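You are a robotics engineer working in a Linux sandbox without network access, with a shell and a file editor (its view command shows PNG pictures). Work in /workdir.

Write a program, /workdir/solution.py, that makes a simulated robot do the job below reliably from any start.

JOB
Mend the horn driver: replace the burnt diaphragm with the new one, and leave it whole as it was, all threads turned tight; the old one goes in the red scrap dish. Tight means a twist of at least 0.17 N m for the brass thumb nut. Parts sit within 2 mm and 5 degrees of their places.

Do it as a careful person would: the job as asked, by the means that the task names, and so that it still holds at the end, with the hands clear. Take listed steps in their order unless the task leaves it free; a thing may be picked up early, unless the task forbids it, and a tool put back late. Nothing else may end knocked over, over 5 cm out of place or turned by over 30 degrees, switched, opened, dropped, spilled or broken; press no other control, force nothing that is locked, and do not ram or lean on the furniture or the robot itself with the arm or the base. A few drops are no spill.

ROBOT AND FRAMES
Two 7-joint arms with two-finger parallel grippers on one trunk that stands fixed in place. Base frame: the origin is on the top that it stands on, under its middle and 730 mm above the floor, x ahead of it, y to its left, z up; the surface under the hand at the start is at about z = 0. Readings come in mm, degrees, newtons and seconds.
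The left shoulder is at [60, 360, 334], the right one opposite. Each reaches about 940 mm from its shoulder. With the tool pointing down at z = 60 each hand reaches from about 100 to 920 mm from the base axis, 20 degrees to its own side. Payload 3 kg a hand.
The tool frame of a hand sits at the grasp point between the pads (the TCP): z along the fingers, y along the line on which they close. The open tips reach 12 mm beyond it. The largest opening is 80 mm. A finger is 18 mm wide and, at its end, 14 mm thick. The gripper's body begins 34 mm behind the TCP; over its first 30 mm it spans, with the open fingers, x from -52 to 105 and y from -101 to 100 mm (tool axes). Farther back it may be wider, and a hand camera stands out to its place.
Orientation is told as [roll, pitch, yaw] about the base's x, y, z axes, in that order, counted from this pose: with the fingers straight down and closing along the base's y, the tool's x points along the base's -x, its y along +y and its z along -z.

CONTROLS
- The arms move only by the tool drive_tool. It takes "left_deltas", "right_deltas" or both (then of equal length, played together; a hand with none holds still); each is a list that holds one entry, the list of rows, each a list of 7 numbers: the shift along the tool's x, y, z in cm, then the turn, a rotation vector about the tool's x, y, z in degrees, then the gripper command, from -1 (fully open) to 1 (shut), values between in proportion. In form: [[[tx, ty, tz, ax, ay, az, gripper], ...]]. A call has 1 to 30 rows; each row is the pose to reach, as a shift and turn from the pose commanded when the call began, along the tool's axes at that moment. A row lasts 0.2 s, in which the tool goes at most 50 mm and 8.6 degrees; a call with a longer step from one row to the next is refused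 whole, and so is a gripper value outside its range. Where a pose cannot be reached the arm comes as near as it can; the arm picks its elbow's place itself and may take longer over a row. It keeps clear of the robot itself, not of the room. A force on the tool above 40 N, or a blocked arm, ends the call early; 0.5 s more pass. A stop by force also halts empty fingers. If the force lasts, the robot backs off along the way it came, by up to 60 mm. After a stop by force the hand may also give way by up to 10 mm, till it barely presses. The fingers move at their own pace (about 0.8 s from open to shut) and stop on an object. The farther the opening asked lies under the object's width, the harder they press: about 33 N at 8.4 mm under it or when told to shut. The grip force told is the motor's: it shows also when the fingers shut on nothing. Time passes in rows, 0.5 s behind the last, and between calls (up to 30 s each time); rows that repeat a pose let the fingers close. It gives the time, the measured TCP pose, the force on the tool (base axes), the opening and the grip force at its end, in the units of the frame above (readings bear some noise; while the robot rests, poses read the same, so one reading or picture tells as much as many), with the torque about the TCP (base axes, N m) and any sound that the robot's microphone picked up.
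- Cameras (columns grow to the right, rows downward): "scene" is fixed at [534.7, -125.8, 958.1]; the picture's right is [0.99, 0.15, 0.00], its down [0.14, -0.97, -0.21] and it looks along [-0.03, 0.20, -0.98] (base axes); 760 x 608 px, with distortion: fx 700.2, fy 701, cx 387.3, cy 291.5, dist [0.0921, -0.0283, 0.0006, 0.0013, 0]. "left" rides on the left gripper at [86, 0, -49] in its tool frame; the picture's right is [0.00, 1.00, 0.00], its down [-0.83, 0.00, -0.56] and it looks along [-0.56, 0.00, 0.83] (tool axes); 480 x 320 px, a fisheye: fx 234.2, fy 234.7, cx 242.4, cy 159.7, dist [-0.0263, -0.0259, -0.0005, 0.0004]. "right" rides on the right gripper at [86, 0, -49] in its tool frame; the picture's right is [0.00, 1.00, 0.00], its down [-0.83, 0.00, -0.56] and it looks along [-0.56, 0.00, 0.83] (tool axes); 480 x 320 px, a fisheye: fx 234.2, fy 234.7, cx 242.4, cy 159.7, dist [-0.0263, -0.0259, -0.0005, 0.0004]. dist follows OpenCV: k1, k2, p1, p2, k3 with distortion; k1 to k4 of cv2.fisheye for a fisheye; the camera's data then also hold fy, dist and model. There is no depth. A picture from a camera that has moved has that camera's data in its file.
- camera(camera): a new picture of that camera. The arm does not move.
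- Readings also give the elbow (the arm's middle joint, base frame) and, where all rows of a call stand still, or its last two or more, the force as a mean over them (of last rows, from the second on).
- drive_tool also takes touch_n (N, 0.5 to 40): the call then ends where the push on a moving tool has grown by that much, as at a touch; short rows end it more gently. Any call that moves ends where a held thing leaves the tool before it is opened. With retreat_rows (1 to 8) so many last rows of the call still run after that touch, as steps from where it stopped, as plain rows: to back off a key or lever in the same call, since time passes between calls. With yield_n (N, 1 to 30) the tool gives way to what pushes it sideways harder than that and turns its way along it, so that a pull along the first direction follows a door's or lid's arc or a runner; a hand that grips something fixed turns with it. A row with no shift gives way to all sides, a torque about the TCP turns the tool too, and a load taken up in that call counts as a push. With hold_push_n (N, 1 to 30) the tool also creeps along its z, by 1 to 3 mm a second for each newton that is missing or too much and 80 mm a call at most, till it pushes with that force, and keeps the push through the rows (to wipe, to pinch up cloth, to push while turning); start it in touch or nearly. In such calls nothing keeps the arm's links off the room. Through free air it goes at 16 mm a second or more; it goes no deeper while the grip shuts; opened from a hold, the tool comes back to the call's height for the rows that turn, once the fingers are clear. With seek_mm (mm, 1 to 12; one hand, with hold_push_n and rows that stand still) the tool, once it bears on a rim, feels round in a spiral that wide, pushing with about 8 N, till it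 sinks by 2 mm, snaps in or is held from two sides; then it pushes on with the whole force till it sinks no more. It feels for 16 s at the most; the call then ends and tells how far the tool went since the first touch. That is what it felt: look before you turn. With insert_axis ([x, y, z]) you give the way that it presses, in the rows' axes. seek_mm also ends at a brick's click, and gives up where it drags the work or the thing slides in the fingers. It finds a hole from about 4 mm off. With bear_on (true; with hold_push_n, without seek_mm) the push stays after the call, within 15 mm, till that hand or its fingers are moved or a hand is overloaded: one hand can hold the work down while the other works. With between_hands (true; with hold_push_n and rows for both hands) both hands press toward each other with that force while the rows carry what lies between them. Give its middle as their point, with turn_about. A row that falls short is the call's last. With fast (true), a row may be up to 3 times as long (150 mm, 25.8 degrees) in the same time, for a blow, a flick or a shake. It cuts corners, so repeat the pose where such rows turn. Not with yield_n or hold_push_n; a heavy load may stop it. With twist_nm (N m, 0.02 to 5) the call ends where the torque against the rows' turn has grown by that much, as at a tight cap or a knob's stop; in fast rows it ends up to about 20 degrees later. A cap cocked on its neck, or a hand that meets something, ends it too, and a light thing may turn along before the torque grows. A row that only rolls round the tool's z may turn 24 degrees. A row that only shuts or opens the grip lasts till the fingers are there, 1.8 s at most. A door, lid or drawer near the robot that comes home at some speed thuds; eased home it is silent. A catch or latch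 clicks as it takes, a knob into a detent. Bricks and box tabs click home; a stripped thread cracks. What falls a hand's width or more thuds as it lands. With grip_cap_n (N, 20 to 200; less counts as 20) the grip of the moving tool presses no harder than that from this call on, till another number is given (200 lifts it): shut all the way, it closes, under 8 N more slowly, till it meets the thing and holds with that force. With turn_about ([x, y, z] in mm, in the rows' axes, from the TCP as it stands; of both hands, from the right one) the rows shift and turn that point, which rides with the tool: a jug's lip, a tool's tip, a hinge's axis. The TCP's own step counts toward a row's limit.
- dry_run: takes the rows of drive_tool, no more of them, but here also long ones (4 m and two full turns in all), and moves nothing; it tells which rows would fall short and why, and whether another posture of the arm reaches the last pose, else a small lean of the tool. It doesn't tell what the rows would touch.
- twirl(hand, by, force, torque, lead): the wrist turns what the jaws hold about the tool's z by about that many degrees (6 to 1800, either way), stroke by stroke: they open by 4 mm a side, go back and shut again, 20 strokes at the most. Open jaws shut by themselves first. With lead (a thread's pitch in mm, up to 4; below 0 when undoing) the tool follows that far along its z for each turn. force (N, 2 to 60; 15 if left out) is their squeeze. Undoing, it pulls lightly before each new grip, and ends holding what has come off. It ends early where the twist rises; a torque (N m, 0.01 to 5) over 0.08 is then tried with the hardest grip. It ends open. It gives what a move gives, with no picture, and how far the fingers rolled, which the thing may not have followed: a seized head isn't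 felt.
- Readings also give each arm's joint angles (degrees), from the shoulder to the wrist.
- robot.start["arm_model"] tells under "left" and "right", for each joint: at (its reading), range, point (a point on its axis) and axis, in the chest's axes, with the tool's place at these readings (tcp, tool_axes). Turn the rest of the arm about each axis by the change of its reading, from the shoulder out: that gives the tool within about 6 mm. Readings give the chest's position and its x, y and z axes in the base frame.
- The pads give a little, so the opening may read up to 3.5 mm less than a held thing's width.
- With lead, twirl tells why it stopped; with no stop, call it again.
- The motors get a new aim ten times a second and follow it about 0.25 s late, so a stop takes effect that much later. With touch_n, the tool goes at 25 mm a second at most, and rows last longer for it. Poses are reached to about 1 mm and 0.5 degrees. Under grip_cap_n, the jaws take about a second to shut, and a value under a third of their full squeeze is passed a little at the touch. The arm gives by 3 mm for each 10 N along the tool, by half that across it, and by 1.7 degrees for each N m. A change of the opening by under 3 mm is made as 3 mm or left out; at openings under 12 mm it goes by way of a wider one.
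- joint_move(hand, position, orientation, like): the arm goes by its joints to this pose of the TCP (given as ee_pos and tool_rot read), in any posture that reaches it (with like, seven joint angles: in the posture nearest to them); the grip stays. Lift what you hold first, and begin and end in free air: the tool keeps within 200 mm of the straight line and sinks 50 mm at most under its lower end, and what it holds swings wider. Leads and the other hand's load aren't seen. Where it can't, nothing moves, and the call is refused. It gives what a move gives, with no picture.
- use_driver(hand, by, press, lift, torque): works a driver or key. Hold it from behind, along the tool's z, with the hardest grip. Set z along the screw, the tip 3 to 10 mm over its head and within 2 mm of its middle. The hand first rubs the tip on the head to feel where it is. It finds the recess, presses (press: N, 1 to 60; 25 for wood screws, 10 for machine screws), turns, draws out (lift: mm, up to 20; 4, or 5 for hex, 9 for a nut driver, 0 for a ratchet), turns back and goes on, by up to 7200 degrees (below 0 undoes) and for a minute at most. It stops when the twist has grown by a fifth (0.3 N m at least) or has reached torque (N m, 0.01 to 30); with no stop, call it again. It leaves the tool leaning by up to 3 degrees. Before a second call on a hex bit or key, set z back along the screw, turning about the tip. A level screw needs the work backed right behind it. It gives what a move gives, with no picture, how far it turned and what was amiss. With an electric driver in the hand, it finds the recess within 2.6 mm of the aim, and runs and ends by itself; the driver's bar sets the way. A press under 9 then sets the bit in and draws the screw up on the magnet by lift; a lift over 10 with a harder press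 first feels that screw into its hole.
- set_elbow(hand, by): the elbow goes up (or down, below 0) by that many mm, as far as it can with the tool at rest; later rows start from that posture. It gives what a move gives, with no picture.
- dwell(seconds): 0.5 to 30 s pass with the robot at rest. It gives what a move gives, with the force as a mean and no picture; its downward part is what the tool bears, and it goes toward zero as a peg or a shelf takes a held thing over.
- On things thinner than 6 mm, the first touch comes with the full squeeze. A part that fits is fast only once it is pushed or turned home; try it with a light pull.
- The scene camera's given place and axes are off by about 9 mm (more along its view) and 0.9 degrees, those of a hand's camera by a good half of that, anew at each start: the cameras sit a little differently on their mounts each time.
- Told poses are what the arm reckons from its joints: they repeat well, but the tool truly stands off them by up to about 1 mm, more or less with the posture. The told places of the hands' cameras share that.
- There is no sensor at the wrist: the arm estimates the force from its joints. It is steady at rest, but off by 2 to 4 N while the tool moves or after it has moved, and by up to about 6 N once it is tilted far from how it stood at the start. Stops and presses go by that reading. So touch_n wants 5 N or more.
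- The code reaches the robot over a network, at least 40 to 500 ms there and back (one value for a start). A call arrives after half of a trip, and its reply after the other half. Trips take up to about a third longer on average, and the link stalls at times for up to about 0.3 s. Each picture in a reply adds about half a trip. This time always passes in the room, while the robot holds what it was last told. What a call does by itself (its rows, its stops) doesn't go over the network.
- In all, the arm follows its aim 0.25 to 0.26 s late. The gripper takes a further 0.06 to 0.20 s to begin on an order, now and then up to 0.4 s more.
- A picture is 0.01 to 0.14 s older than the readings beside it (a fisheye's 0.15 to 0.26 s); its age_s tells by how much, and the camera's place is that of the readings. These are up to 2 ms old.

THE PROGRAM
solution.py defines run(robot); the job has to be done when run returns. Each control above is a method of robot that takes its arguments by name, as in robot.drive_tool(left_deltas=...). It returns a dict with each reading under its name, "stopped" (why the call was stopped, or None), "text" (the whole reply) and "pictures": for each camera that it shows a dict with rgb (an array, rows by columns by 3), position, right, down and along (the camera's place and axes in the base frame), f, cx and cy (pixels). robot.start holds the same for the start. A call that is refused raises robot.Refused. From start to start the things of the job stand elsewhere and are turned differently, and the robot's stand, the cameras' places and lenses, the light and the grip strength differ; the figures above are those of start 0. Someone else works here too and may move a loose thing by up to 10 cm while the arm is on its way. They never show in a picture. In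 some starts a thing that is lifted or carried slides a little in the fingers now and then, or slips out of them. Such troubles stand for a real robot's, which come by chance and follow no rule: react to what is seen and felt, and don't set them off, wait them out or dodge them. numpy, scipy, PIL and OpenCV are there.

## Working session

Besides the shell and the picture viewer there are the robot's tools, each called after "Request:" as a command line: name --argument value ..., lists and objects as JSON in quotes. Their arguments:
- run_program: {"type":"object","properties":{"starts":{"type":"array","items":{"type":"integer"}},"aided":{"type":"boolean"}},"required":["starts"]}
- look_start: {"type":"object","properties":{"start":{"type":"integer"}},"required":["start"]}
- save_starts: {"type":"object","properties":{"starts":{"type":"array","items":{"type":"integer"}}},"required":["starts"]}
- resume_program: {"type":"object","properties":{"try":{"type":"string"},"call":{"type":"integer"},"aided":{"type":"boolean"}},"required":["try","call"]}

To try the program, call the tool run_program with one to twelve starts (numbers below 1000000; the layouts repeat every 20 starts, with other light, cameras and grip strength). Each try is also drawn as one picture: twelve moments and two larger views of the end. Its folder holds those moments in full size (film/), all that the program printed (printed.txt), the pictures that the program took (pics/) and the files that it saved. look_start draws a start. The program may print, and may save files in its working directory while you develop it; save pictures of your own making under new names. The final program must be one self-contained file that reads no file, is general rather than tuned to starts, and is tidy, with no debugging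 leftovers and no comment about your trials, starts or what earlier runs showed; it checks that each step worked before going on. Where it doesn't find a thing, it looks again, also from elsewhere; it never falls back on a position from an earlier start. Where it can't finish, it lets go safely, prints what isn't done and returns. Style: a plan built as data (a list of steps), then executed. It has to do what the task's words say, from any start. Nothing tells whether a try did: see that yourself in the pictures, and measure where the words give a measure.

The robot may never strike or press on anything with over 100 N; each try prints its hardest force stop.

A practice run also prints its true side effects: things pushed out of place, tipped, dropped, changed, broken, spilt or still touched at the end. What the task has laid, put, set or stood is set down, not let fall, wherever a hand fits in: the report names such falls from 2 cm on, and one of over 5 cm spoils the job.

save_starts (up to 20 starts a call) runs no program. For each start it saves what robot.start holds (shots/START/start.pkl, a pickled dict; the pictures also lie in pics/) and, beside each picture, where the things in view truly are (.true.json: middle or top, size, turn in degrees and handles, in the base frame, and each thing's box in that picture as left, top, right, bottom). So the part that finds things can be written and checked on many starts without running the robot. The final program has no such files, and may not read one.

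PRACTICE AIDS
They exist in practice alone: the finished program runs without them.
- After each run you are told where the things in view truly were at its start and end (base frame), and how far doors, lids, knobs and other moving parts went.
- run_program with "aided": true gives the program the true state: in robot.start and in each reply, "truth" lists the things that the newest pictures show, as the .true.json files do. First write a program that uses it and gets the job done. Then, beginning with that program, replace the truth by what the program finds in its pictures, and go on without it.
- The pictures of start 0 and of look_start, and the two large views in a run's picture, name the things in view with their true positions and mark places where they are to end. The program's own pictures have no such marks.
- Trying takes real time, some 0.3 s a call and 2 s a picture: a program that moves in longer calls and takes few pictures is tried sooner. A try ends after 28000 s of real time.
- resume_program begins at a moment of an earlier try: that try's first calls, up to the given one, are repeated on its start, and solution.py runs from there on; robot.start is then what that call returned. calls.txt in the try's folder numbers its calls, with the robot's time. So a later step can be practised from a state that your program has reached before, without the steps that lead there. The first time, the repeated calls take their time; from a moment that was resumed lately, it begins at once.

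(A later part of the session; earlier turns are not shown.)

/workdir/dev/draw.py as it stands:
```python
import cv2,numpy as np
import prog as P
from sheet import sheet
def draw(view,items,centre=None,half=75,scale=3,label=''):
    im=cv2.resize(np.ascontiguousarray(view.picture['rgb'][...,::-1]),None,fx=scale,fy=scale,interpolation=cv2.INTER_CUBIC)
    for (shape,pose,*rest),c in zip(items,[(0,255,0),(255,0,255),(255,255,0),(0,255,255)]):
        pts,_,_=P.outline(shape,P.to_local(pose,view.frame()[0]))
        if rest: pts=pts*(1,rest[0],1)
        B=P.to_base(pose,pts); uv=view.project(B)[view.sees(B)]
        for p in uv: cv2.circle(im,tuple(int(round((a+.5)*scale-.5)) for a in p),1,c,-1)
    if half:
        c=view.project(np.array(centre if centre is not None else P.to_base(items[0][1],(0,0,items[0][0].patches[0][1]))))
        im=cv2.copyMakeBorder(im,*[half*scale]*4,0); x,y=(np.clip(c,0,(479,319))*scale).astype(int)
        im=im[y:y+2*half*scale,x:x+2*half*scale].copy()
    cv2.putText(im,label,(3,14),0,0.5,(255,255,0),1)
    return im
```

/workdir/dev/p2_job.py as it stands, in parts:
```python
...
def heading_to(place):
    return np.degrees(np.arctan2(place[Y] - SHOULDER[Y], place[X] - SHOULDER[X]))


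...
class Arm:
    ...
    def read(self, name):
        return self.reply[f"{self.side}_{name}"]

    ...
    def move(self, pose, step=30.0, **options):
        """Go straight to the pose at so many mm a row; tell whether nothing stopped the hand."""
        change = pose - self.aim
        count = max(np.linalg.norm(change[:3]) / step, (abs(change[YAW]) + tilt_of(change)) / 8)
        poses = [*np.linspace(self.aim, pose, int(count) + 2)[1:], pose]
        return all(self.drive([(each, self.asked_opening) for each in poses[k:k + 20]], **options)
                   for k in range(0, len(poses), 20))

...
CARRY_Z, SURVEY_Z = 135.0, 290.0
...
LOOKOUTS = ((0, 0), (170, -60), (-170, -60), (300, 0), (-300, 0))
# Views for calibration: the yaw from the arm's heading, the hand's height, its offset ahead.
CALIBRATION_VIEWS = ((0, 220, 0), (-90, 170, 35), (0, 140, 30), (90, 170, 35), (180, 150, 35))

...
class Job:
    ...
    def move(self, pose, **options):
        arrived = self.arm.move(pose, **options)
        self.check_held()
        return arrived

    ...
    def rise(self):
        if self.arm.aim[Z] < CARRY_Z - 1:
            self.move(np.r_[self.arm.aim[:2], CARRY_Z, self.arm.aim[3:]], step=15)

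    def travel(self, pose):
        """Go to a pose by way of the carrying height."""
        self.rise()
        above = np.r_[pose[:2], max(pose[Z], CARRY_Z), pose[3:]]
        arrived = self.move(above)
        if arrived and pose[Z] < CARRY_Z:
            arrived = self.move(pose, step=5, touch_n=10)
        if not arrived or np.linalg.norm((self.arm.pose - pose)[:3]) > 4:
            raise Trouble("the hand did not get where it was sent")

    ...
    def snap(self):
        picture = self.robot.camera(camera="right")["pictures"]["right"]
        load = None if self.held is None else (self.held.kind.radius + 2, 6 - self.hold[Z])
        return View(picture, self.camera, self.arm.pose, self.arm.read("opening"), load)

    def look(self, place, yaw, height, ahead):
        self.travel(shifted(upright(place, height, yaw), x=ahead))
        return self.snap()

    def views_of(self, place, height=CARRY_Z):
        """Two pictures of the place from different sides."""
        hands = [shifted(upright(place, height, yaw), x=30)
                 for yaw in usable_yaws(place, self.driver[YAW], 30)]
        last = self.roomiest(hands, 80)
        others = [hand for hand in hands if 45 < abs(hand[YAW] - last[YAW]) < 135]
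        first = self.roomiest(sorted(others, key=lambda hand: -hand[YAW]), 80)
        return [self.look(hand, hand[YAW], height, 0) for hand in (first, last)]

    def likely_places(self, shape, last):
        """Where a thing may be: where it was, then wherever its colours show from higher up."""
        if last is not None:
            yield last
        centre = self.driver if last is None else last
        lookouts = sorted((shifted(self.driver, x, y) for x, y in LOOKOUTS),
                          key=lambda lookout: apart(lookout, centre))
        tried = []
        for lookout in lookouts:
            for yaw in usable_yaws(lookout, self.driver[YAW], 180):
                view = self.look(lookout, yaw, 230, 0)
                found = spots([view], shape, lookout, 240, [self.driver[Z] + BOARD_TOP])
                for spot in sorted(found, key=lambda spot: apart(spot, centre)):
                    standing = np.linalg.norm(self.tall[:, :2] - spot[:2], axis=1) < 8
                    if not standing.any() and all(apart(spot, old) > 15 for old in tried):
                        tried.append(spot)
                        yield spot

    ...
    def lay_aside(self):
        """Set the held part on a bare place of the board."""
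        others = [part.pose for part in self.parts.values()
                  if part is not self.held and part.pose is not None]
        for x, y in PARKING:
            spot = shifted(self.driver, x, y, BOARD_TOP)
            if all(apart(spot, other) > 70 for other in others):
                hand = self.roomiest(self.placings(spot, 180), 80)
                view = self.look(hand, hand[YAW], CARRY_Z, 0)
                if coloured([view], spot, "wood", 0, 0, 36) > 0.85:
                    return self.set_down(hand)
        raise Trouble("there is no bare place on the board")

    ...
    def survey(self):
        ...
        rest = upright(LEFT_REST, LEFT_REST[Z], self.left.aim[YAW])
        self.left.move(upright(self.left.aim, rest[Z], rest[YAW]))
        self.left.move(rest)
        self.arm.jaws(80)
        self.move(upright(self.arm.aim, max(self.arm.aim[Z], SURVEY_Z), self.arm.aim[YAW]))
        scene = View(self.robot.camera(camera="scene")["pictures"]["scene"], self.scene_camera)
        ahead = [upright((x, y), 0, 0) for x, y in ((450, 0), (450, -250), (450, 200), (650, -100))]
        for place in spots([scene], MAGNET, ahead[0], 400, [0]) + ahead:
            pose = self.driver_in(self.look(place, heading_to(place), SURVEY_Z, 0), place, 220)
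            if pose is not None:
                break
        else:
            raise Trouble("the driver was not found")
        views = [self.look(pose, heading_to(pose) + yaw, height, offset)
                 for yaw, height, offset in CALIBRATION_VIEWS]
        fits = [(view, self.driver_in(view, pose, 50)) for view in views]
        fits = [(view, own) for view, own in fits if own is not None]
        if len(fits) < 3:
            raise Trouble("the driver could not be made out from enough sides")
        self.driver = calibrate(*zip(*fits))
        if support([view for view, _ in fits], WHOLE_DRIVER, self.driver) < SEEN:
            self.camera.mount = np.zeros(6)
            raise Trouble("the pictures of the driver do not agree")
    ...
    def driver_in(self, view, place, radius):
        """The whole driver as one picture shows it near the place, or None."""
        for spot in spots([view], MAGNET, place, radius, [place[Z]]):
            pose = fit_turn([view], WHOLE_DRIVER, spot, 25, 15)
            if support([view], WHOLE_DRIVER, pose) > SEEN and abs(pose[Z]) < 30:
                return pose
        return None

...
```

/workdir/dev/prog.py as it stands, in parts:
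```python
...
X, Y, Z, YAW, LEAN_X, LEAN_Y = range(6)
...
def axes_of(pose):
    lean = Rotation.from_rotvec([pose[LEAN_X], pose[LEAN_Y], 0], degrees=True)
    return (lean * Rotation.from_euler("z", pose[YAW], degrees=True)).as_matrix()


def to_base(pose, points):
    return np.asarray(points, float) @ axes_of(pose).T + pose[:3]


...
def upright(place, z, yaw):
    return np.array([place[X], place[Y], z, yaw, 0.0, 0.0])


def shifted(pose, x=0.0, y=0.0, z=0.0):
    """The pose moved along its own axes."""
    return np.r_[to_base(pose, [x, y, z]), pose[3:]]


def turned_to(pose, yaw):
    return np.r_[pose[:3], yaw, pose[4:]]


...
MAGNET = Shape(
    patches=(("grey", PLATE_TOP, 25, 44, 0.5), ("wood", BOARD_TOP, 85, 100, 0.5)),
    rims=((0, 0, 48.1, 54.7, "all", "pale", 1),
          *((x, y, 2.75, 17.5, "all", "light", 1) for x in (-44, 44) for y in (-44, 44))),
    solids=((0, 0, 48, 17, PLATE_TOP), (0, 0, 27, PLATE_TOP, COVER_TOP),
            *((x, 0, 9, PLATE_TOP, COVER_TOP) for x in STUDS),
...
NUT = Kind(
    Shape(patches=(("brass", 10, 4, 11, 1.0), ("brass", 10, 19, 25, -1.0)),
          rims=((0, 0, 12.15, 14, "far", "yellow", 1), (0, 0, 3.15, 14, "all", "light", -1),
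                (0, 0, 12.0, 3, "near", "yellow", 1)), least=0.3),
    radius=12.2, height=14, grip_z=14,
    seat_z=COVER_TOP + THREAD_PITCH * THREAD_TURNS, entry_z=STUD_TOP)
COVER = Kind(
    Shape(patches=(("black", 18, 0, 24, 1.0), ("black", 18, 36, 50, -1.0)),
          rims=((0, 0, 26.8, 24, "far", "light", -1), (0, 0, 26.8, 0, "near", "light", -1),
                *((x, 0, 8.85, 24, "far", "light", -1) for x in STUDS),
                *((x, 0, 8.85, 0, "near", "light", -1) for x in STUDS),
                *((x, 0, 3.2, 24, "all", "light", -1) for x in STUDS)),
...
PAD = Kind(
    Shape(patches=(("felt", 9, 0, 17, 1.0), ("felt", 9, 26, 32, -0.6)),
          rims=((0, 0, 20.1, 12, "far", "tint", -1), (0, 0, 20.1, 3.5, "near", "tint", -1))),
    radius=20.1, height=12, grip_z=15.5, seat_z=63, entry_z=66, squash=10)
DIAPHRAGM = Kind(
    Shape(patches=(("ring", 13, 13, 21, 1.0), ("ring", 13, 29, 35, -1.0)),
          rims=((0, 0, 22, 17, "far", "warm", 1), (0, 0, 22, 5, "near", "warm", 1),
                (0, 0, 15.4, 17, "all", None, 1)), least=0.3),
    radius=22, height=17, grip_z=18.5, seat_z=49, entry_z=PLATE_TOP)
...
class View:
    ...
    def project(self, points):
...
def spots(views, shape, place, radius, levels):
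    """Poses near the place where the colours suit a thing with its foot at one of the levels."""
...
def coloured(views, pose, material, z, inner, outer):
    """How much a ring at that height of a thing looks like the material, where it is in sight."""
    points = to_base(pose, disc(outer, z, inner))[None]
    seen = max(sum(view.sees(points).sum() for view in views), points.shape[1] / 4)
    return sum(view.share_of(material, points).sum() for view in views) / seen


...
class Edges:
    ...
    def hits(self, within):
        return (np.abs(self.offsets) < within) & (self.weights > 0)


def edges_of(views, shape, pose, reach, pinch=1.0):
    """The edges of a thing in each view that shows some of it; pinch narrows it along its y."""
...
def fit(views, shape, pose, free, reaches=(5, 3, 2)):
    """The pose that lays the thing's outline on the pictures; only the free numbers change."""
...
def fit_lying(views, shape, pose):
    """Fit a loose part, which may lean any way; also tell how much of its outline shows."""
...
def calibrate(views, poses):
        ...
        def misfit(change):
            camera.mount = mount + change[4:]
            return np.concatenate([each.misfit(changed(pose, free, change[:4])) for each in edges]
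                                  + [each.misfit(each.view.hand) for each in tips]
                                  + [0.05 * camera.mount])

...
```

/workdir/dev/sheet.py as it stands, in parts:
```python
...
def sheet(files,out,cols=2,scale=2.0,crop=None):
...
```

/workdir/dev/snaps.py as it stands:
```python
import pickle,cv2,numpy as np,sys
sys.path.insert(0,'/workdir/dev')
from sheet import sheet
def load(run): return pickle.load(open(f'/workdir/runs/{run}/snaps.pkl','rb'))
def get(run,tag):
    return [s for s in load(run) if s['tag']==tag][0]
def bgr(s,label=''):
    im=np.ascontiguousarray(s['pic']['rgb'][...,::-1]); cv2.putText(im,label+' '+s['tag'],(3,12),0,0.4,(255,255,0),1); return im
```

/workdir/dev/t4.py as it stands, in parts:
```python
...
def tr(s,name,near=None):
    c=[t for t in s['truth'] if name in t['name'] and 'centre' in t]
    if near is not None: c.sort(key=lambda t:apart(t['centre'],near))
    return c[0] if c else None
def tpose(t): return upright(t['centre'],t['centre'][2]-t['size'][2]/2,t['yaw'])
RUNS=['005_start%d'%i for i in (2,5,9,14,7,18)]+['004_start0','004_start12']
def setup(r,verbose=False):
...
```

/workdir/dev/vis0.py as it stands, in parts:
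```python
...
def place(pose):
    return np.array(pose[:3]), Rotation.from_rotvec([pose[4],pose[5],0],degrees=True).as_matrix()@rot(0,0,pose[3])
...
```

```bash
cd /workdir/dev && python3 - <<'EOF'
s=open('p2_job.py').read()
def rep(a,b):
    global s
    assert s.count(a)==1,a
    s=s.replace(a,b)
rep('''spots([view], MAGNET, place, radius, [place[Z]]):''','''spots([view], MAGNET, place, radius, [place[Z]]) + [place]:''')
rep('''# Views for calibration: the yaw from the arm's heading, the hand's height, its offset ahead.
CALIBRATION_VIEWS = ((0, 220, 0), (-90, 170, 35), (0, 140, 30), (90, 170, 35), (180, 150, 35))''','''# Views for calibration: the yaw from the arm's heading, the hand's height, its pitch.
CALIBRATION_VIEWS = ((0, 220, 0), (-90, 160, 0), (0, 140, 0), (0, 150, -20), (90, 150, 0))''')
rep('''    def look(self, place, yaw, height, ahead):
        self.travel(shifted(upright(place, height, yaw), x=ahead))
        return self.snap()
''','''    def look(self, hand):
        self.travel(hand)
        return self.snap()
''')
rep('''[self.look(hand, hand[YAW], height, 0) for hand in (first, last)]''','''[self.look(first), self.look(last)]''')
rep('''self.look(lookout, yaw, 230, 0)''','''self.look(upright(lookout, 230, yaw))''')
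rep('''view = self.look(hand, hand[YAW], CARRY_Z, 0)''','''view = self.look(raised(hand, CARRY_Z))''')
rep('''self.look(hand, hand[YAW], CARRY_Z, 0)''','''self.look(raised(hand, CARRY_Z))''')
rep('''            pose = self.driver_in(self.look(place, heading_to(place), SURVEY_Z, 0), place, 220)
''','''            view = self.look(upright(place, SURVEY_Z, heading_to(place)))
            pose = self.driver_in(view, place, 220)
''')
rep('''        views = [self.look(pose, heading_to(pose) + yaw, height, offset)
                 for yaw, height, offset in CALIBRATION_VIEWS]''','''        views = [self.look(pitched(shifted(upright(pose, z, heading_to(pose) + yaw), x=30), pitch))
                 for yaw, z, pitch in CALIBRATION_VIEWS]''')
rep('''self.move(np.r_[self.arm.aim[:2], CARRY_Z, self.arm.aim[3:]], step=15)''','''self.move(raised(self.arm.aim, CARRY_Z), step=15)''')
rep('''        above = np.r_[pose[:2], max(pose[Z], CARRY_Z), pose[3:]]
        arrived = self.move(above)''','''        arrived = self.move(raised(pose, max(pose[Z], CARRY_Z)))''')
open('p2_job.py','w').write(s)
s=open('p1_vision.py').read()
rep('''def turned_to(''','''def raised(pose, z):
    return np.r_[pose[:2], z, pose[3:]]


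def pitched(pose, angle):
    """An upright pose leant about its own y."""
    return np.r_[pose[:4], angle * axes_of(pose)[:2, Y]]


def turned_to(''')
rep('''                                  + [0.05 * camera.mount])''','''                                  + [0.05 * camera.mount, [0.3 * (pose[Z] + change[Z])]])''')
open('p1_vision.py','w').write(s)
EOF
cat p1_vision.py p2_job.py > prog.py; python3 t4.py; cat > t6.py <<'EOF'
from t4 import *
from draw import *
ims=[]
for r in RUNS[:6]:
    G,V,d,views=setup(r)
    def test(tags,kind,name,near=None,off=(3,-2,2)):
        if not all(t in G for t in tags): return
        t=tr(G[tags[0]],name,near)
        if t is None: print('   no truth',tags); return
        vs=[V(x) for x in tags]; tp=tpose(t); t0=time.time()
        g=upright(tp[:2]+off[:2],tp[2]+off[2],45)
        sp=spots(vs,kind.shape,g,60,np.arange(0,100,9.))
        p,sh=fit_lying(vs,kind.shape,g)
        mid=to_base(p,(0,0,kind.height/2))
        o='%s %-28s err %s lean %s(%s) yaw %.1f sup %.2f col %.2f'%(r[4:],'+'.join(tags),mid-t['centre'],p[4:].round(0),t['tilt'],p[3],sh,coloured(vs,p,*kind.shape.patches[0][:4]))
        if kind is DIAPHRAGM: o+=' scorch %.2f'%coloured(vs,p,'scorched',12,0,10)
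        print(o,'spots',[(a[:3]-tp[:3]).round() for a in sp][:2],'t %.1f'%(time.time()-t0))
        ims.append(draw(vs[0],[(kind.shape,p)],half=50,scale=2,label=r[9:]+tags[0]))
    test(['cal1','cal2'],NUT,'nut',[390,-20]); test(['cal1','cal4'],NUT,'nut',[445,35]); test(['cal1','cal2'],COVER,'cover')
    test(['nonuts'],COVER,'cover'); test(['pad view'],PAD,'pad'); test(['burnt view'],DIAPHRAGM,'burnt'); test(['dish after'],DIAPHRAGM,'burnt')
    test(['new v1','new v2'],DIAPHRAGM,'new dia'); test(['new v1','new v3'],DIAPHRAGM,'new dia'); test(['new in'],DIAPHRAGM,'new dia')
    test(['pad view back'],PAD,'pad'); test(['cover view back'],COVER,'cover'); test(['n0 view back'],NUT,'nut',[307,-201])
sheet(ims,'../pics/s.png',9,1)
EOF
python3 t6.py
```

```text
005_start2 [417.73   7.     0.34  44.56   0.     0.  ] mount [-4.17  0.64 13.19  0.24 -0.49  0.14] was [-4.18 -0.1  14.01  0.16 -0.62  0.69] sup [0.95 0.94 0.94 0.87 0.75] t 3.3
005_start5 [416.64   6.78   0.43  45.2    0.     0.  ] mount [-1.32  0.    1.89 -0.81  0.41 -0.42] was [-1.03  0.04  2.04 -0.79  0.28 -0.18] sup [0.96 0.95 0.99 0.93 0.95] t 2.9
005_start9 [417.42   6.9    0.4   45.23   0.     0.  ] mount [-2.09 -2.37  5.5  -0.11  0.56 -0.07] was [-2.06 -2.    5.23 -0.06  0.55 -0.13] sup [0.96 0.95 0.99 0.95 0.94] t 3.1
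005_start14 [417.06   6.41   0.19  45.07   0.     0.  ] mount [ -1.1    0.53 -11.22   0.16   0.11  -0.23] was [ -1.1    0.72 -11.47   0.17   0.11  -0.16] sup [0.96 0.94 0.97 0.91 0.88] t 2.9
005_start7 [417.21   6.94   0.43  44.93   0.     0.  ] mount [-1.71  1.23  7.34 -0.37  0.1  -0.03] was [-2.02  1.17  7.35 -0.37  0.16  0.01] sup [0.97 0.95 0.86 0.93 0.92] t 3.1
005_start18 [416.74   7.09  -0.08  45.     0.     0.  ] mount [-3.99  1.67  9.23  0.08  0.06  0.14] was [-4.1   2.26  8.77  0.15  0.14 -0.04] sup [0.96 0.94 0.96 0.94 0.91] t 2.8
start2 cal1+cal2                    err [-0.14  0.74  0.27] lean [0. 0.](0) yaw 45.0 sup 0.98 col 0.91 spots [array([0., 1., 2.]), array([44., 41., 20.])] t 0.2
start2 cal1+cal4                    err [ 0.84 -0.47  0.55] lean [ 0. -1.](0) yaw 45.0 sup 0.90 col 0.98 spots [array([ 2., -1.,  2.]), array([ 18.,  15., -25.])] t 0.2
start2 cal1+cal2                    err [0.75 0.01 0.04] lean [1. 2.](0) yaw 35.1 sup 0.48 col 1.00 spots [array([-1.,  4., -1.])] t 4.7
start2 nonuts                       err [ 0.52 -0.03  0.15] lean [ 0. -0.](0) yaw 53.6 sup 0.69 col 1.00 spots [array([ 1., -2.,  8.]), array([-33., -36.,  44.])] t 2.0
start2 pad view                     err [0.09 0.54 0.42] lean [26.  2.](0) yaw 45.0 sup 0.48 col 1.00 spots [array([ -7., -12.,  36.]), array([-39.,  28., -63.])] t 0.3
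start2 burnt view                   err [ 0.72  0.71 -1.76] lean [ 0. -2.](0) yaw 45.0 sup 0.85 col 0.56 scorch 1.00 spots [array([ 0., -1.,  4.])] t 0.1
start2 dish after                   err [ 2.56  1.64 -2.89] lean [ 4. -4.](0) yaw 45.0 sup 0.76 col 0.68 scorch 1.00 spots [array([ 0., -3.,  4.])] t 0.1
start2 new v1+new v2                err [ 0.99 -0.75 -0.64] lean [21. 20.](31) yaw 45.0 sup 0.77 col 0.90 scorch 0.01 spots [array([ 2., -1., -4.])] t 0.3
start2 new v1+new v3                err [ 0.82 -0.53 -0.14] lean [21. 19.](31) yaw 45.0 sup 0.78 col 0.55 scorch 0.00 spots [array([ 0., -1.,  4.])] t 0.3
start2 new in                       err [ 0.88  0.2  -1.59] lean [ 3. -3.](0) yaw 45.0 sup 0.91 col 0.81 scorch 0.00 spots [array([ 0., -1.,  4.]), array([ 22.,  35., -50.])] t 0.1
start2 pad view back                err [ 0.27 -0.86 -0.89] lean [ 5. -3.](0) yaw 45.0 sup 0.92 col 1.00 spots [array([ 3.,  2., -9.]), array([-27.,  22.,  81.])] t 0.1
start2 cover view back              err [0.4  0.18 0.45] lean [-0. -1.](0) yaw 44.7 sup 0.94 col 1.00 spots [array([-1.,  0.,  9.]), array([45., 18., 36.])] t 0.3
start2 n0 view back                 err [ 0.23  0.88 -0.26] lean [-0. -0.](0) yaw 45.0 sup 0.96 col 1.00 spots [array([ 4.,  7., -9.]), array([-10., -11.,  27.])] t 0.1
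start5 cal1+cal2                    err [-0.89  0.17  0.48] lean [0. 0.](0) yaw 45.0 sup 0.96 col 0.97 spots [array([-2.,  1.,  2.]), array([42., 43., 20.])] t 0.1
start5 cal1+cal4                    err [-0.86 -0.53  0.55] lean [-0. -1.](0) yaw 45.0 sup 1.00 col 0.98 spots [array([ 0., -1.,  2.]), array([ 16.,  15., -25.])] t 0.1
start5 cal1+cal2                    err [-0.36 -0.2   0.07] lean [-0. -0.](0) yaw 37.5 sup 0.52 col 0.99 spots [array([-1.,  4., -1.])] t 4.0
start5 nonuts                       err [-0.8  -0.36  0.43] lean [ 1. -1.](0) yaw 36.3 sup 0.71 col 1.00 spots [array([-1., -2.,  8.]), array([ 33.,  32., -37.])] t 2.1
start5 pad view                     err [ 0.01  0.22 -0.54] lean [ 26. -25.](0) yaw 45.0 sup 0.52 col 1.00 spots [array([-3., -4., 27.]), array([  9., -36., -63.])] t 0.4
start5 burnt view                   err [ 0.16  0.17 -1.32] lean [ 1. -2.](0) yaw 45.0 sup 0.87 col 0.59 scorch 1.00 spots [array([-2., -1.,  4.])] t 0.1
start5 dish after                   err [-0.61  0.31  0.25] lean [ 2. -1.](0) yaw 45.0 sup 0.77 col 0.63 scorch 1.00 spots [array([-4., -5., 14.])] t 0.1
start5 new v1+new v2                err [-0.34 -0.11  0.48] lean [4. 2.](7) yaw 45.0 sup 0.87 col 0.59 scorch 0.00 spots [array([ 0.,  3., -2.])] t 0.2
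start5 new v1+new v3                err [-0.43  0.08  0.46] lean [6. 4.](7) yaw 45.0 sup 0.90 col 0.81 scorch 0.00 spots [array([ 0., -1., -2.])] t 0.3
start5 new in                       err [-0.41  0.01 -1.19] lean [ 3. -2.](0) yaw 45.0 sup 0.88 col 0.86 scorch 0.00 spots [array([-2., -1.,  4.]), array([ 28.,  29., -50.])] t 0.1
start5 pad view back                err [-1.67 -0.53  0.24] lean [ 1. -3.](0) yaw 45.0 sup 0.94 col 1.00 spots [array([ 3.,  2., -9.]), array([-23., -20.,  45.])] t 0.1
start5 cover view back              err [-0.95 -0.42  0.71] lean [ 0. -0.](0) yaw 45.4 sup 0.91 col 1.00 spots [array([-5., -6., 18.]), array([47., 18., 36.])] t 0.3
start5 n0 view back                 err [-0.05  0.19  0.54] lean [ 0. -1.](0) yaw 45.0 sup 0.96 col 1.00 spots [array([ 4.,  5., -9.]), array([-12., -11.,  27.])] t 0.1
start9 cal1+cal2                    err [-0.09  0.11  0.57] lean [1. 1.](0) yaw 45.0 sup 1.00 col 0.99 spots [array([ 0., -1.,  2.]), array([44., 41., 20.])] t 0.1
start9 cal1+cal4                    err [ 0.29 -0.1  -0.08] lean [ 1. -2.](0) yaw 45.0 sup 0.96 col 0.96 spots [array([0., 1., 2.]), array([ 18.,  15., -25.])] t 0.1
start9 cal1+cal2                    err [ 0.45 -0.21  0.33] lean [-1.  0.](0) yaw 37.6 sup 0.46 col 0.99 spots [array([ 1.,  4., -1.])] t 3.8
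start9 nonuts                       err [-0.69  0.03  0.07] lean [ 0. -0.](0) yaw 45.4 sup 0.69 col 1.00 spots [array([-1., -2.,  8.]), array([ 29.,  36., -37.])] t 1.9
start9 pad view                     err [-0.64  0.28 -1.45] lean [19. -3.](0) yaw 45.0 sup 0.56 col 1.00 spots [array([ -3., -32., -63.]), array([-7.,  4., 18.])] t 0.3
start9 burnt view                   err [ 0.45  0.59 -1.75] lean [ 1. -2.](0) yaw 45.0 sup 0.87 col 0.56 scorch 1.00 spots [array([-2., -1.,  4.])] t 0.1
start9 dish after                   err [ 1.36  1.15 -2.52] lean [ 1. -3.](0) yaw 45.0 sup 0.85 col 0.61 scorch 1.00 spots [array([-4., -5., 14.])] t 0.1
start9 new v1+new v2                err [-0.15  0.14  0.15] lean [ 2. -0.](2) yaw 45.0 sup 0.83 col 0.68 scorch 0.00 spots [array([  4.,   1., -10.])] t 0.2
start9 new v1+new v3                err [-0.22  0.35 -0.15] lean [3. 0.](2) yaw 45.0 sup 0.88 col 0.81 scorch 0.00 spots [array([ 0., -1., -0.])] t 0.2
start9 new in                       err [ 0.52  0.66 -1.47] lean [ 4. -2.](0) yaw 45.0 sup 0.88 col 0.79 scorch 0.00 spots [array([ 0., -1.,  4.]), array([38., 33., 50.])] t 0.1
start9 pad view back                err [ 0.68 -0.87 -0.35] lean [ 7. -1.](0) yaw 45.0 sup 0.90 col 1.00 spots [array([ 5.,  2., -9.]), array([-35.,  34.,  81.])] t 0.1
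start9 cover view back              err [ 0.69 -1.12  0.45] lean [ 0. -0.](0) yaw 45.4 sup 0.89 col 1.00 spots [array([ 1., -2.,  9.]), array([45., 18., 36.])] t 0.3
start9 n0 view back                 err [0.39 0.05 1.08] lean [ 1. -0.](0) yaw 45.0 sup 0.96 col 0.99 spots [array([ 6.,  5., -9.]), array([-10., -11.,  27.])] t 0.1
start14 cal1+cal2                    err [-0.44 -0.24  0.43] lean [-1.  1.](0) yaw 45.0 sup 1.00 col 0.99 spots [array([ 0., -1.,  2.]), array([44., 41., 20.])] t 0.2
start14 cal1+cal4                    err [-0.5  -0.98  0.64] lean [ 1. -1.](0) yaw 45.0 sup 0.94 col 0.99 spots [array([ 0., -1.,  2.]), array([ 16.,  15., -25.])] t 0.2
start14 cal1+cal2                    err [ 0.32 -0.56 -0.33] lean [-1.  2.](0) yaw 33.9 sup 0.48 col 0.98 spots [array([ 1.,  2., -1.])] t 4.7
start14 nonuts                       err [ 0.2  -0.81 -0.51] lean [ 1. -1.](0) yaw 36.0 sup 0.72 col 1.00 spots [array([-1., -2.,  8.]), array([ 33.,  32., -37.])] t 1.9
start14 pad view                     err [-0.26 -1.97  2.99] lean [ -8. -28.](0) yaw 45.0 sup 0.52 col 1.00 spots [array([  1., -12.,  27.]), array([-35.,  30., -63.])] t 0.3
start14 burnt view                   err [ 1.07 -0.37 -2.17] lean [ 0. -3.](0) yaw 45.0 sup 0.91 col 0.58 scorch 1.00 spots [array([ 0., -3.,  4.])] t 0.1
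start14 dish after                   err [ 0.33  1.   -3.62] lean [ 2. -3.](0) yaw 45.0 sup 0.84 col 0.44 scorch 0.99 spots [array([ 2., -3.,  4.])] t 0.1
start14 new v1+new v2                err [ 0.14  0.12 -0.55] lean [-0. -3.](0) yaw 45.0 sup 0.96 col 0.84 scorch 0.02 spots [array([ 0., -1., -0.])] t 0.2
start14 new v1+new v3                err [-0.16  0.1  -0.4 ] lean [ 1. -2.](0) yaw 45.0 sup 0.90 col 0.82 scorch 0.00 spots [array([ 2., -1., -0.])] t 0.2
start14 new in                       err [ 0.19  0.42 -2.18] lean [ 3. -3.](0) yaw 45.0 sup 0.86 col 0.84 scorch 0.00 spots [array([-2., -1.,  4.]), array([ 32.,  25., -50.])] t 0.1
start14 pad view back                err [-0.48 -0.81 -0.11] lean [ 2. -2.](0) yaw 45.0 sup 0.96 col 1.00 spots [array([ 3.,  2., -9.]), array([-19., -24.,  45.])] t 0.1
start14 cover view back              err [-0.09 -0.39  0.21] lean [-0.  0.](0) yaw 47.6 sup 0.95 col 1.00 spots [array([-5., -6., 18.]), array([37., 18., 45.])] t 0.4
start14 n0 view back                 err [-0.79 -0.8  -0.03] lean [ 0. -0.](0) yaw 45.0 sup 0.96 col 1.00 spots [array([0., 1., 0.]), array([-16., -15.,  36.])] t 0.1
start7 cal1+cal2                    err [-0.19  0.18  1.48] lean [-1.  2.](0) yaw 45.0 sup 0.96 col 0.99 spots [array([0., 1., 2.]), array([44., 41., 20.])] t 0.2
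start7 cal1+cal4                    err [ 0.19 -0.21  0.03] lean [2. 1.](0) yaw 45.0 sup 0.82 col 0.97 spots [array([ 0., -1.,  2.]), array([ 18.,  13., -25.])] t 0.2
start7 cal1+cal2                    err [ 2.69  1.77 -1.02] lean [-17.  23.](0) yaw 53.3 sup 0.49 col 1.00 spots [array([-1.,  4., -1.])] t 5.7
start7 nonuts                       err [-0.14  0.33  0.01] lean [ 0. -1.](0) yaw 35.8 sup 0.68 col 1.00 spots [array([-1.,  0.,  8.]), array([ 33.,  34., -37.])] t 3.0
start7 pad view                     err [-0.24  0.4  -1.86] lean [ 11. -11.](0) yaw 45.0 sup 0.48 col 1.00 spots [array([ -9., -10.,  36.]), array([-39.,  28., -63.])] t 0.3
start7 burnt view                   err [ 0.32  1.3  -2.16] lean [-1. -3.](0) yaw 45.0 sup 0.89 col 0.60 scorch 1.00 spots [array([-2., -1.,  4.])] t 0.1
start7 dish after                   err [ 0.44  0.13 -1.08] lean [ 2. -3.](0) yaw 45.0 sup 0.75 col 0.69 scorch 1.00 spots [array([-4., -5., 14.])] t 0.1
start7 new v1+new v2                err [ 0.57 -0.78  0.59] lean [ 1. -1.](0) yaw 45.0 sup 0.80 col 0.73 scorch 0.00 spots [array([ 0.,  1., -0.])] t 0.2
start7 new v1+new v3                err [ 0.53 -0.11 -0.17] lean [ 3. -0.](0) yaw 45.0 sup 0.84 col 0.83 scorch 0.00 spots [array([ 0., -1., -0.])] t 0.2
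start7 new in                       err [ 0.44  0.85 -1.55] lean [ 3. -1.](0) yaw 45.0 sup 0.86 col 0.83 scorch 0.00 spots [array([ 0., -1.,  4.]), array([40., 35., 50.])] t 0.1
start7 pad view back                err [ 0.46 -0.86  0.5 ] lean [-1. -2.](0) yaw 45.0 sup 0.94 col 1.00 spots [array([ 3.,  2., -9.]), array([-33.,  26.,  81.])] t 0.1
start7 cover view back              err [-0.46 -0.17 -0.07] lean [ 0. -0.](0) yaw 45.2 sup 0.95 col 1.00 spots [array([-5., -6., 18.]), array([45., 20., 36.])] t 0.3
start7 n0 view back                 err [-0.32 -0.04  0.3 ] lean [ 0. -0.](0) yaw 45.0 sup 0.96 col 1.00 spots [array([ 4.,  5., -9.]), array([-10., -13.,  27.])] t 0.1
start18 cal1+cal2                    err [-0.96  0.44  0.09] lean [-1.  1.](0) yaw 45.0 sup 0.98 col 0.99 spots [array([-2.,  1.,  2.]), array([44., 41., 20.])] t 0.1
start18 cal1+cal4                    err [-0.58 -0.13 -0.22] lean [ 1. -2.](0) yaw 45.0 sup 0.94 col 0.97 spots [array([0., 1., 2.]), array([ 16.,  17., -25.])] t 0.1
start18 cal1+cal2                    err [-0.3   0.12 -0.45] lean [-0.  0.](0) yaw 44.6 sup 0.48 col 1.00 spots [array([ -1.,   4., -10.])] t 5.4
start18 nonuts                       err [-0.7   0.54  0.08] lean [ 0. -0.](0) yaw 36.2 sup 0.75 col 1.00 spots [array([-1.,  0.,  8.]), array([-33., -36.,  44.])] t 2.1
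start18 pad view                     err [-0.87  0.33 -0.71] lean [2. 5.](0) yaw 45.0 sup 0.44 col 1.00 spots [array([-3.,  4., 18.]), array([ -7., -32., -63.])] t 0.3
start18 burnt view                   err [-0.08  0.96 -1.6 ] lean [ 1. -2.](0) yaw 45.0 sup 0.88 col 0.58 scorch 1.00 spots [array([-2., -1.,  4.]), array([48., 23., 32.])] t 0.1
start18 dish after                   err [ 1.07  1.44 -2.65] lean [ 4. -2.](0) yaw 45.0 sup 0.76 col 0.66 scorch 1.00 spots [array([-4., -5., 14.])] t 0.1
start18 new v1+new v2                err [ 0.35  0.52 -0.49] lean [ 0. -2.](0) yaw 45.0 sup 0.90 col 0.76 scorch 0.00 spots [array([  4.,   1., -10.])] t 0.2
start18 new v1+new v3                err [-0.06  0.71 -0.37] lean [2. 0.](0) yaw 45.0 sup 0.82 col 0.80 scorch 0.00 spots [array([ 0., -1., -2.])] t 0.2
start18 new in                       err [ 0.67  1.03 -1.08] lean [ 3. -3.](0) yaw 45.0 sup 0.87 col 0.86 scorch 0.00 spots [array([ 0.,  1., -2.]), array([-4., 57., 34.])] t 0.1
start18 pad view back                err [-0.45  0.31 -0.47] lean [-1.  0.](0) yaw 45.0 sup 0.80 col 1.00 spots [array([ 1.,  2., -9.]), array([27., 52., 63.])] t 0.1
start18 cover view back              err [ 0.02  0.02 -0.11] lean [ 0. -0.](0) yaw 45.3 sup 0.92 col 1.00 spots [array([-1., -2.,  9.]), array([49., 14., 36.])] t 0.3
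start18 n0 view back                 err [-0.17  1.18  0.1 ] lean [0. 1.](0) yaw 45.0 sup 0.94 col 1.00 spots [array([ 4.,  7., -9.]), array([ 26., -35.,  81.])] t 0.1
```

View /workdir/pics/s.png

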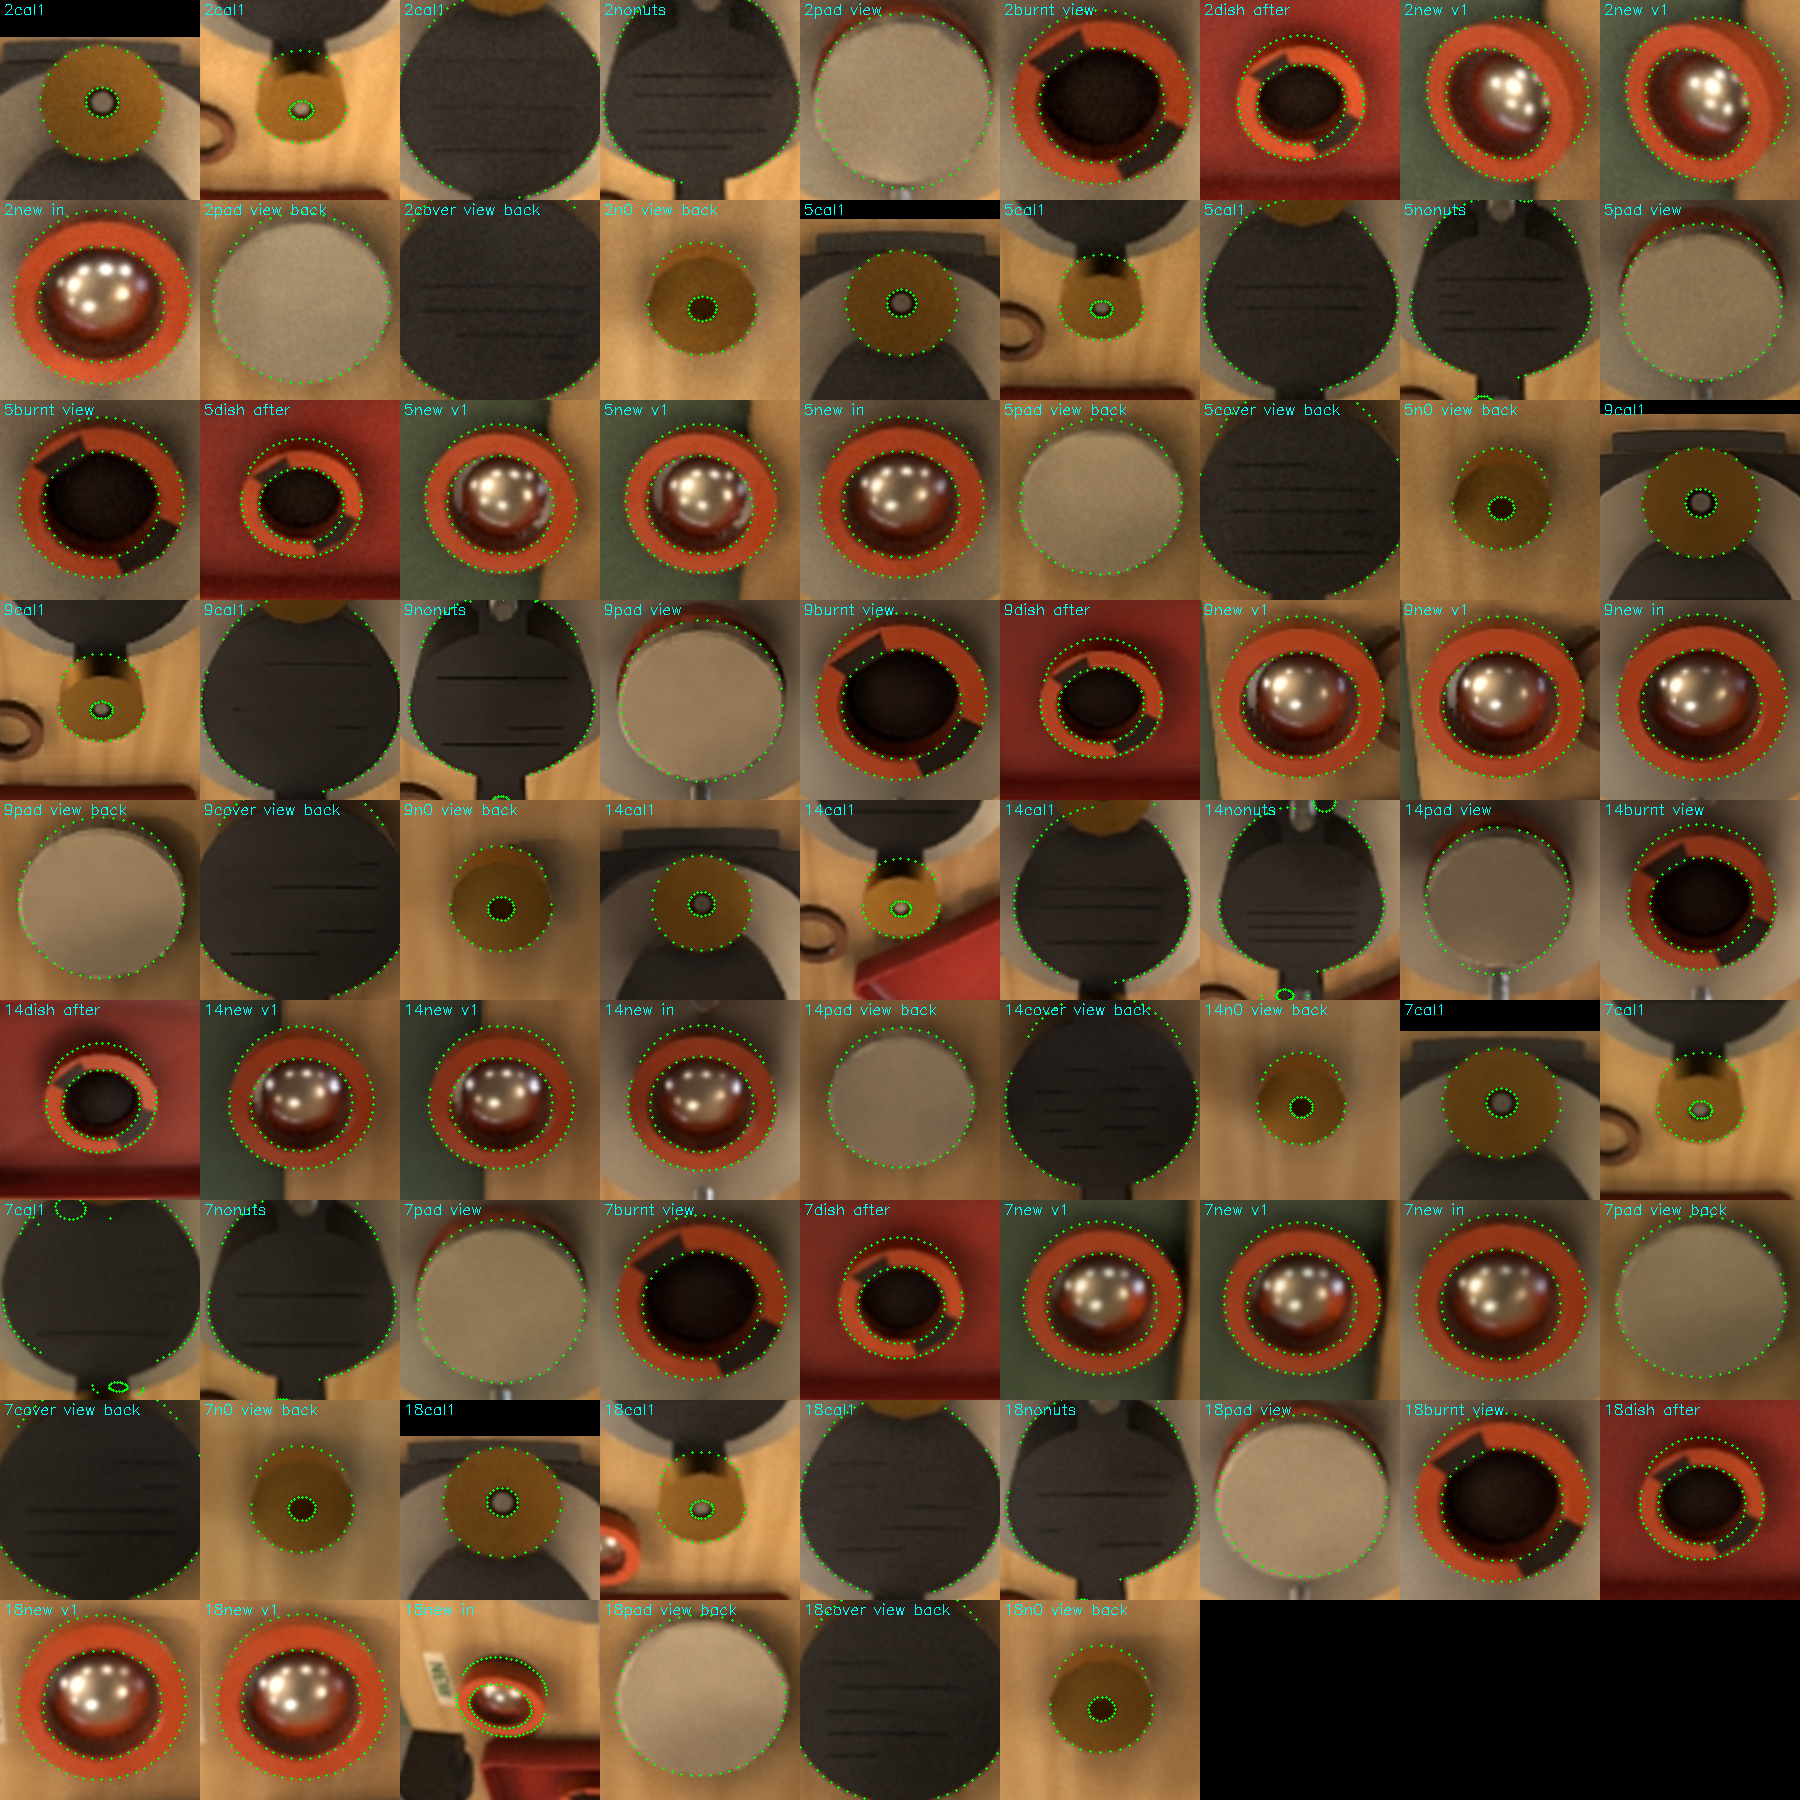

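```bash
cd /workdir/dev && sed -i 's/rims=((0, 0, 20.1, 12, "far", "tint", -1), (0, 0, 20.1, 3.5, "near", "tint", -1))/rims=((0, 0, 20.1, 12, "far", "pale", 1), (0, 0, 20.1, 3.5, "near", "pale", 1))/' p1_vision.py && cat p1_vision.py p2_job.py > prog.py && cat > t7.py <<'EOF'
from t4 import *
import collections
res=collections.defaultdict(list)
for r in RUNS[:5]:
    G,V,d,views=setup(r)
    def test(tag,kind,name,z,near=None):
        t=tr(G[tag],name,near); v=V(tag); p=upright(t['centre'],z+d[Z],t['yaw'])
        p=fit([v],kind.shape,p,(X,Y),(3,2))
        for n,rim in enumerate(kind.shape.rims):
            sh=replace(kind.shape,rims=(rim,)); e=edges_of([v],sh,p,3)
            if not e: continue
            e=e[0]; pts=e.points; nrm=pts[:,:2]-rim[:2]; nrm/=np.linalg.norm(nrm,axis=1)[:,None]
            scale=np.abs(((v.project(to_base(p,pts+np.c_[nrm,0*nrm[:,0]]))-v.project(to_base(p,pts)))*e.across).sum(1))
            ok=e.weights>0.3; off=e.offsets/scale
            q=[np.median(off[ok&m]) if (ok&m).sum()>2 else np.nan for m in (nrm@[.707,.707]>.6,np.abs(nrm@[.707,.707])<.6,nrm@[.707,.707]<-.6)]
            res[(tag,n,rim[2:5])].append(q+[e.hits(1.2).mean()])
    test('burnt view',DIAPHRAGM,'burnt',49); test('new in',DIAPHRAGM,'new dia',49); test('dish after',DIAPHRAGM,'burnt',13)
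    test('pad view',PAD,'pad',63); test('pad in',PAD,'pad',63); test('pad view back',PAD,'pad',9); test('cover view back',COVER,'cover',9); test('nonuts',COVER,'cover',55)
    test('n0 view back',NUT,'nut',9,[307,-201]); test('n0 above',NUT,'nut',79,[390,-20])
import warnings; warnings.simplefilter('ignore')
for k,a in res.items(): print(k,np.nanmean(a,0))
EOF
python3 t7.py
```

```text
('burnt view', 0, (22, 17, 'far')) [-0.24 -0.06 -0.14  0.99]
('burnt view', 1, (22, 5, 'near')) [  nan -0.97 -0.47  0.54]
('burnt view', 2, (15.4, 17, 'all')) [-0.43 -0.09  0.03  0.82]
('new in', 0, (22, 17, 'far')) [-0.09  0.06 -0.03  1.  ]
('new in', 1, (22, 5, 'near')) [-0.65 -0.87 -0.98  0.58]
('new in', 2, (15.4, 17, 'all')) [0.27 0.1  0.04 0.76]
('dish after', 0, (22, 17, 'far')) [0.61 0.33 0.28 0.72]
('dish after', 1, (22, 5, 'near')) [  nan -0.68 -0.51  0.67]
('dish after', 2, (15.4, 17, 'all')) [-0.86 -0.06  0.08  0.86]
('pad view', 0, (20.1, 12, 'far')) [ 0.13  0.2  -0.17  0.74]
('pad view', 1, (20.1, 3.5, 'near')) [  nan  0.2  -0.02  1.  ]
('pad in', 0, (20.1, 12, 'far')) [-0.1  -0.02 -0.03  0.76]
('pad in', 1, (20.1, 3.5, 'near')) [  nan  0.16 -0.04  0.99]
('pad view back', 0, (20.1, 12, 'far')) [ 0.03  0.05 -0.02  0.98]
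('pad view back', 1, (20.1, 3.5, 'near')) [  nan  0.05 -0.15  0.74]
('cover view back', 0, (26.8, 24, 'far')) [-0.06 -0.01  0.01  1.  ]
('cover view back', 1, (26.8, 0, 'near')) [ nan 0.37 0.13 0.6 ]
('cover view back', 2, (8.85, 24, 'far')) [ nan 0.04  nan 0.9 ]
('cover view back', 3, (8.85, 24, 'far')) [0.11 0.01  nan 1.  ]
('cover view back', 4, (8.85, 0, 'near')) [  nan -0.34 -0.32  0.75]
('cover view back', 6, (3.2, 24, 'all')) [0.12 0.12 0.13 0.94]
('cover view back', 7, (3.2, 24, 'all')) [ 0.15 -0.06 -0.14  0.99]
('nonuts', 0, (26.8, 24, 'far')) [-0.11 -0.12 -0.06  1.  ]
('nonuts', 1, (26.8, 0, 'near')) [  nan -0.1  -0.06  1.  ]
('nonuts', 2, (8.85, 24, 'far')) [ nan 0.35  nan 0.75]
('nonuts', 3, (8.85, 24, 'far')) [ 0.59 -0.12   nan  0.84]
('nonuts', 4, (8.85, 0, 'near')) [  nan  0.69 -0.07  0.68]
('nonuts', 6, (3.2, 24, 'all')) [-0.83 -0.89 -0.55  0.1 ]
('nonuts', 7, (3.2, 24, 'all')) [-1.87 -2.79 -1.33  0.04]
('n0 view back', 0, (12.15, 14, 'far')) [0.06 0.02 0.06 1.  ]
('n0 view back', 1, (3.15, 14, 'all')) [-0.06 -0.05 -0.05  1.  ]
('n0 view back', 2, (12.0, 3, 'near')) [-0.27 -0.06 -0.2   0.85]
('n0 above', 0, (12.15, 14, 'far')) [0.15 0.1   nan 1.  ]
('n0 above', 1, (3.15, 14, 'all')) [-0.11 -0.05  0.26  0.89]
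('n0 above', 2, (12.0, 3, 'near')) [  nan -0.   -0.04  0.92]
```

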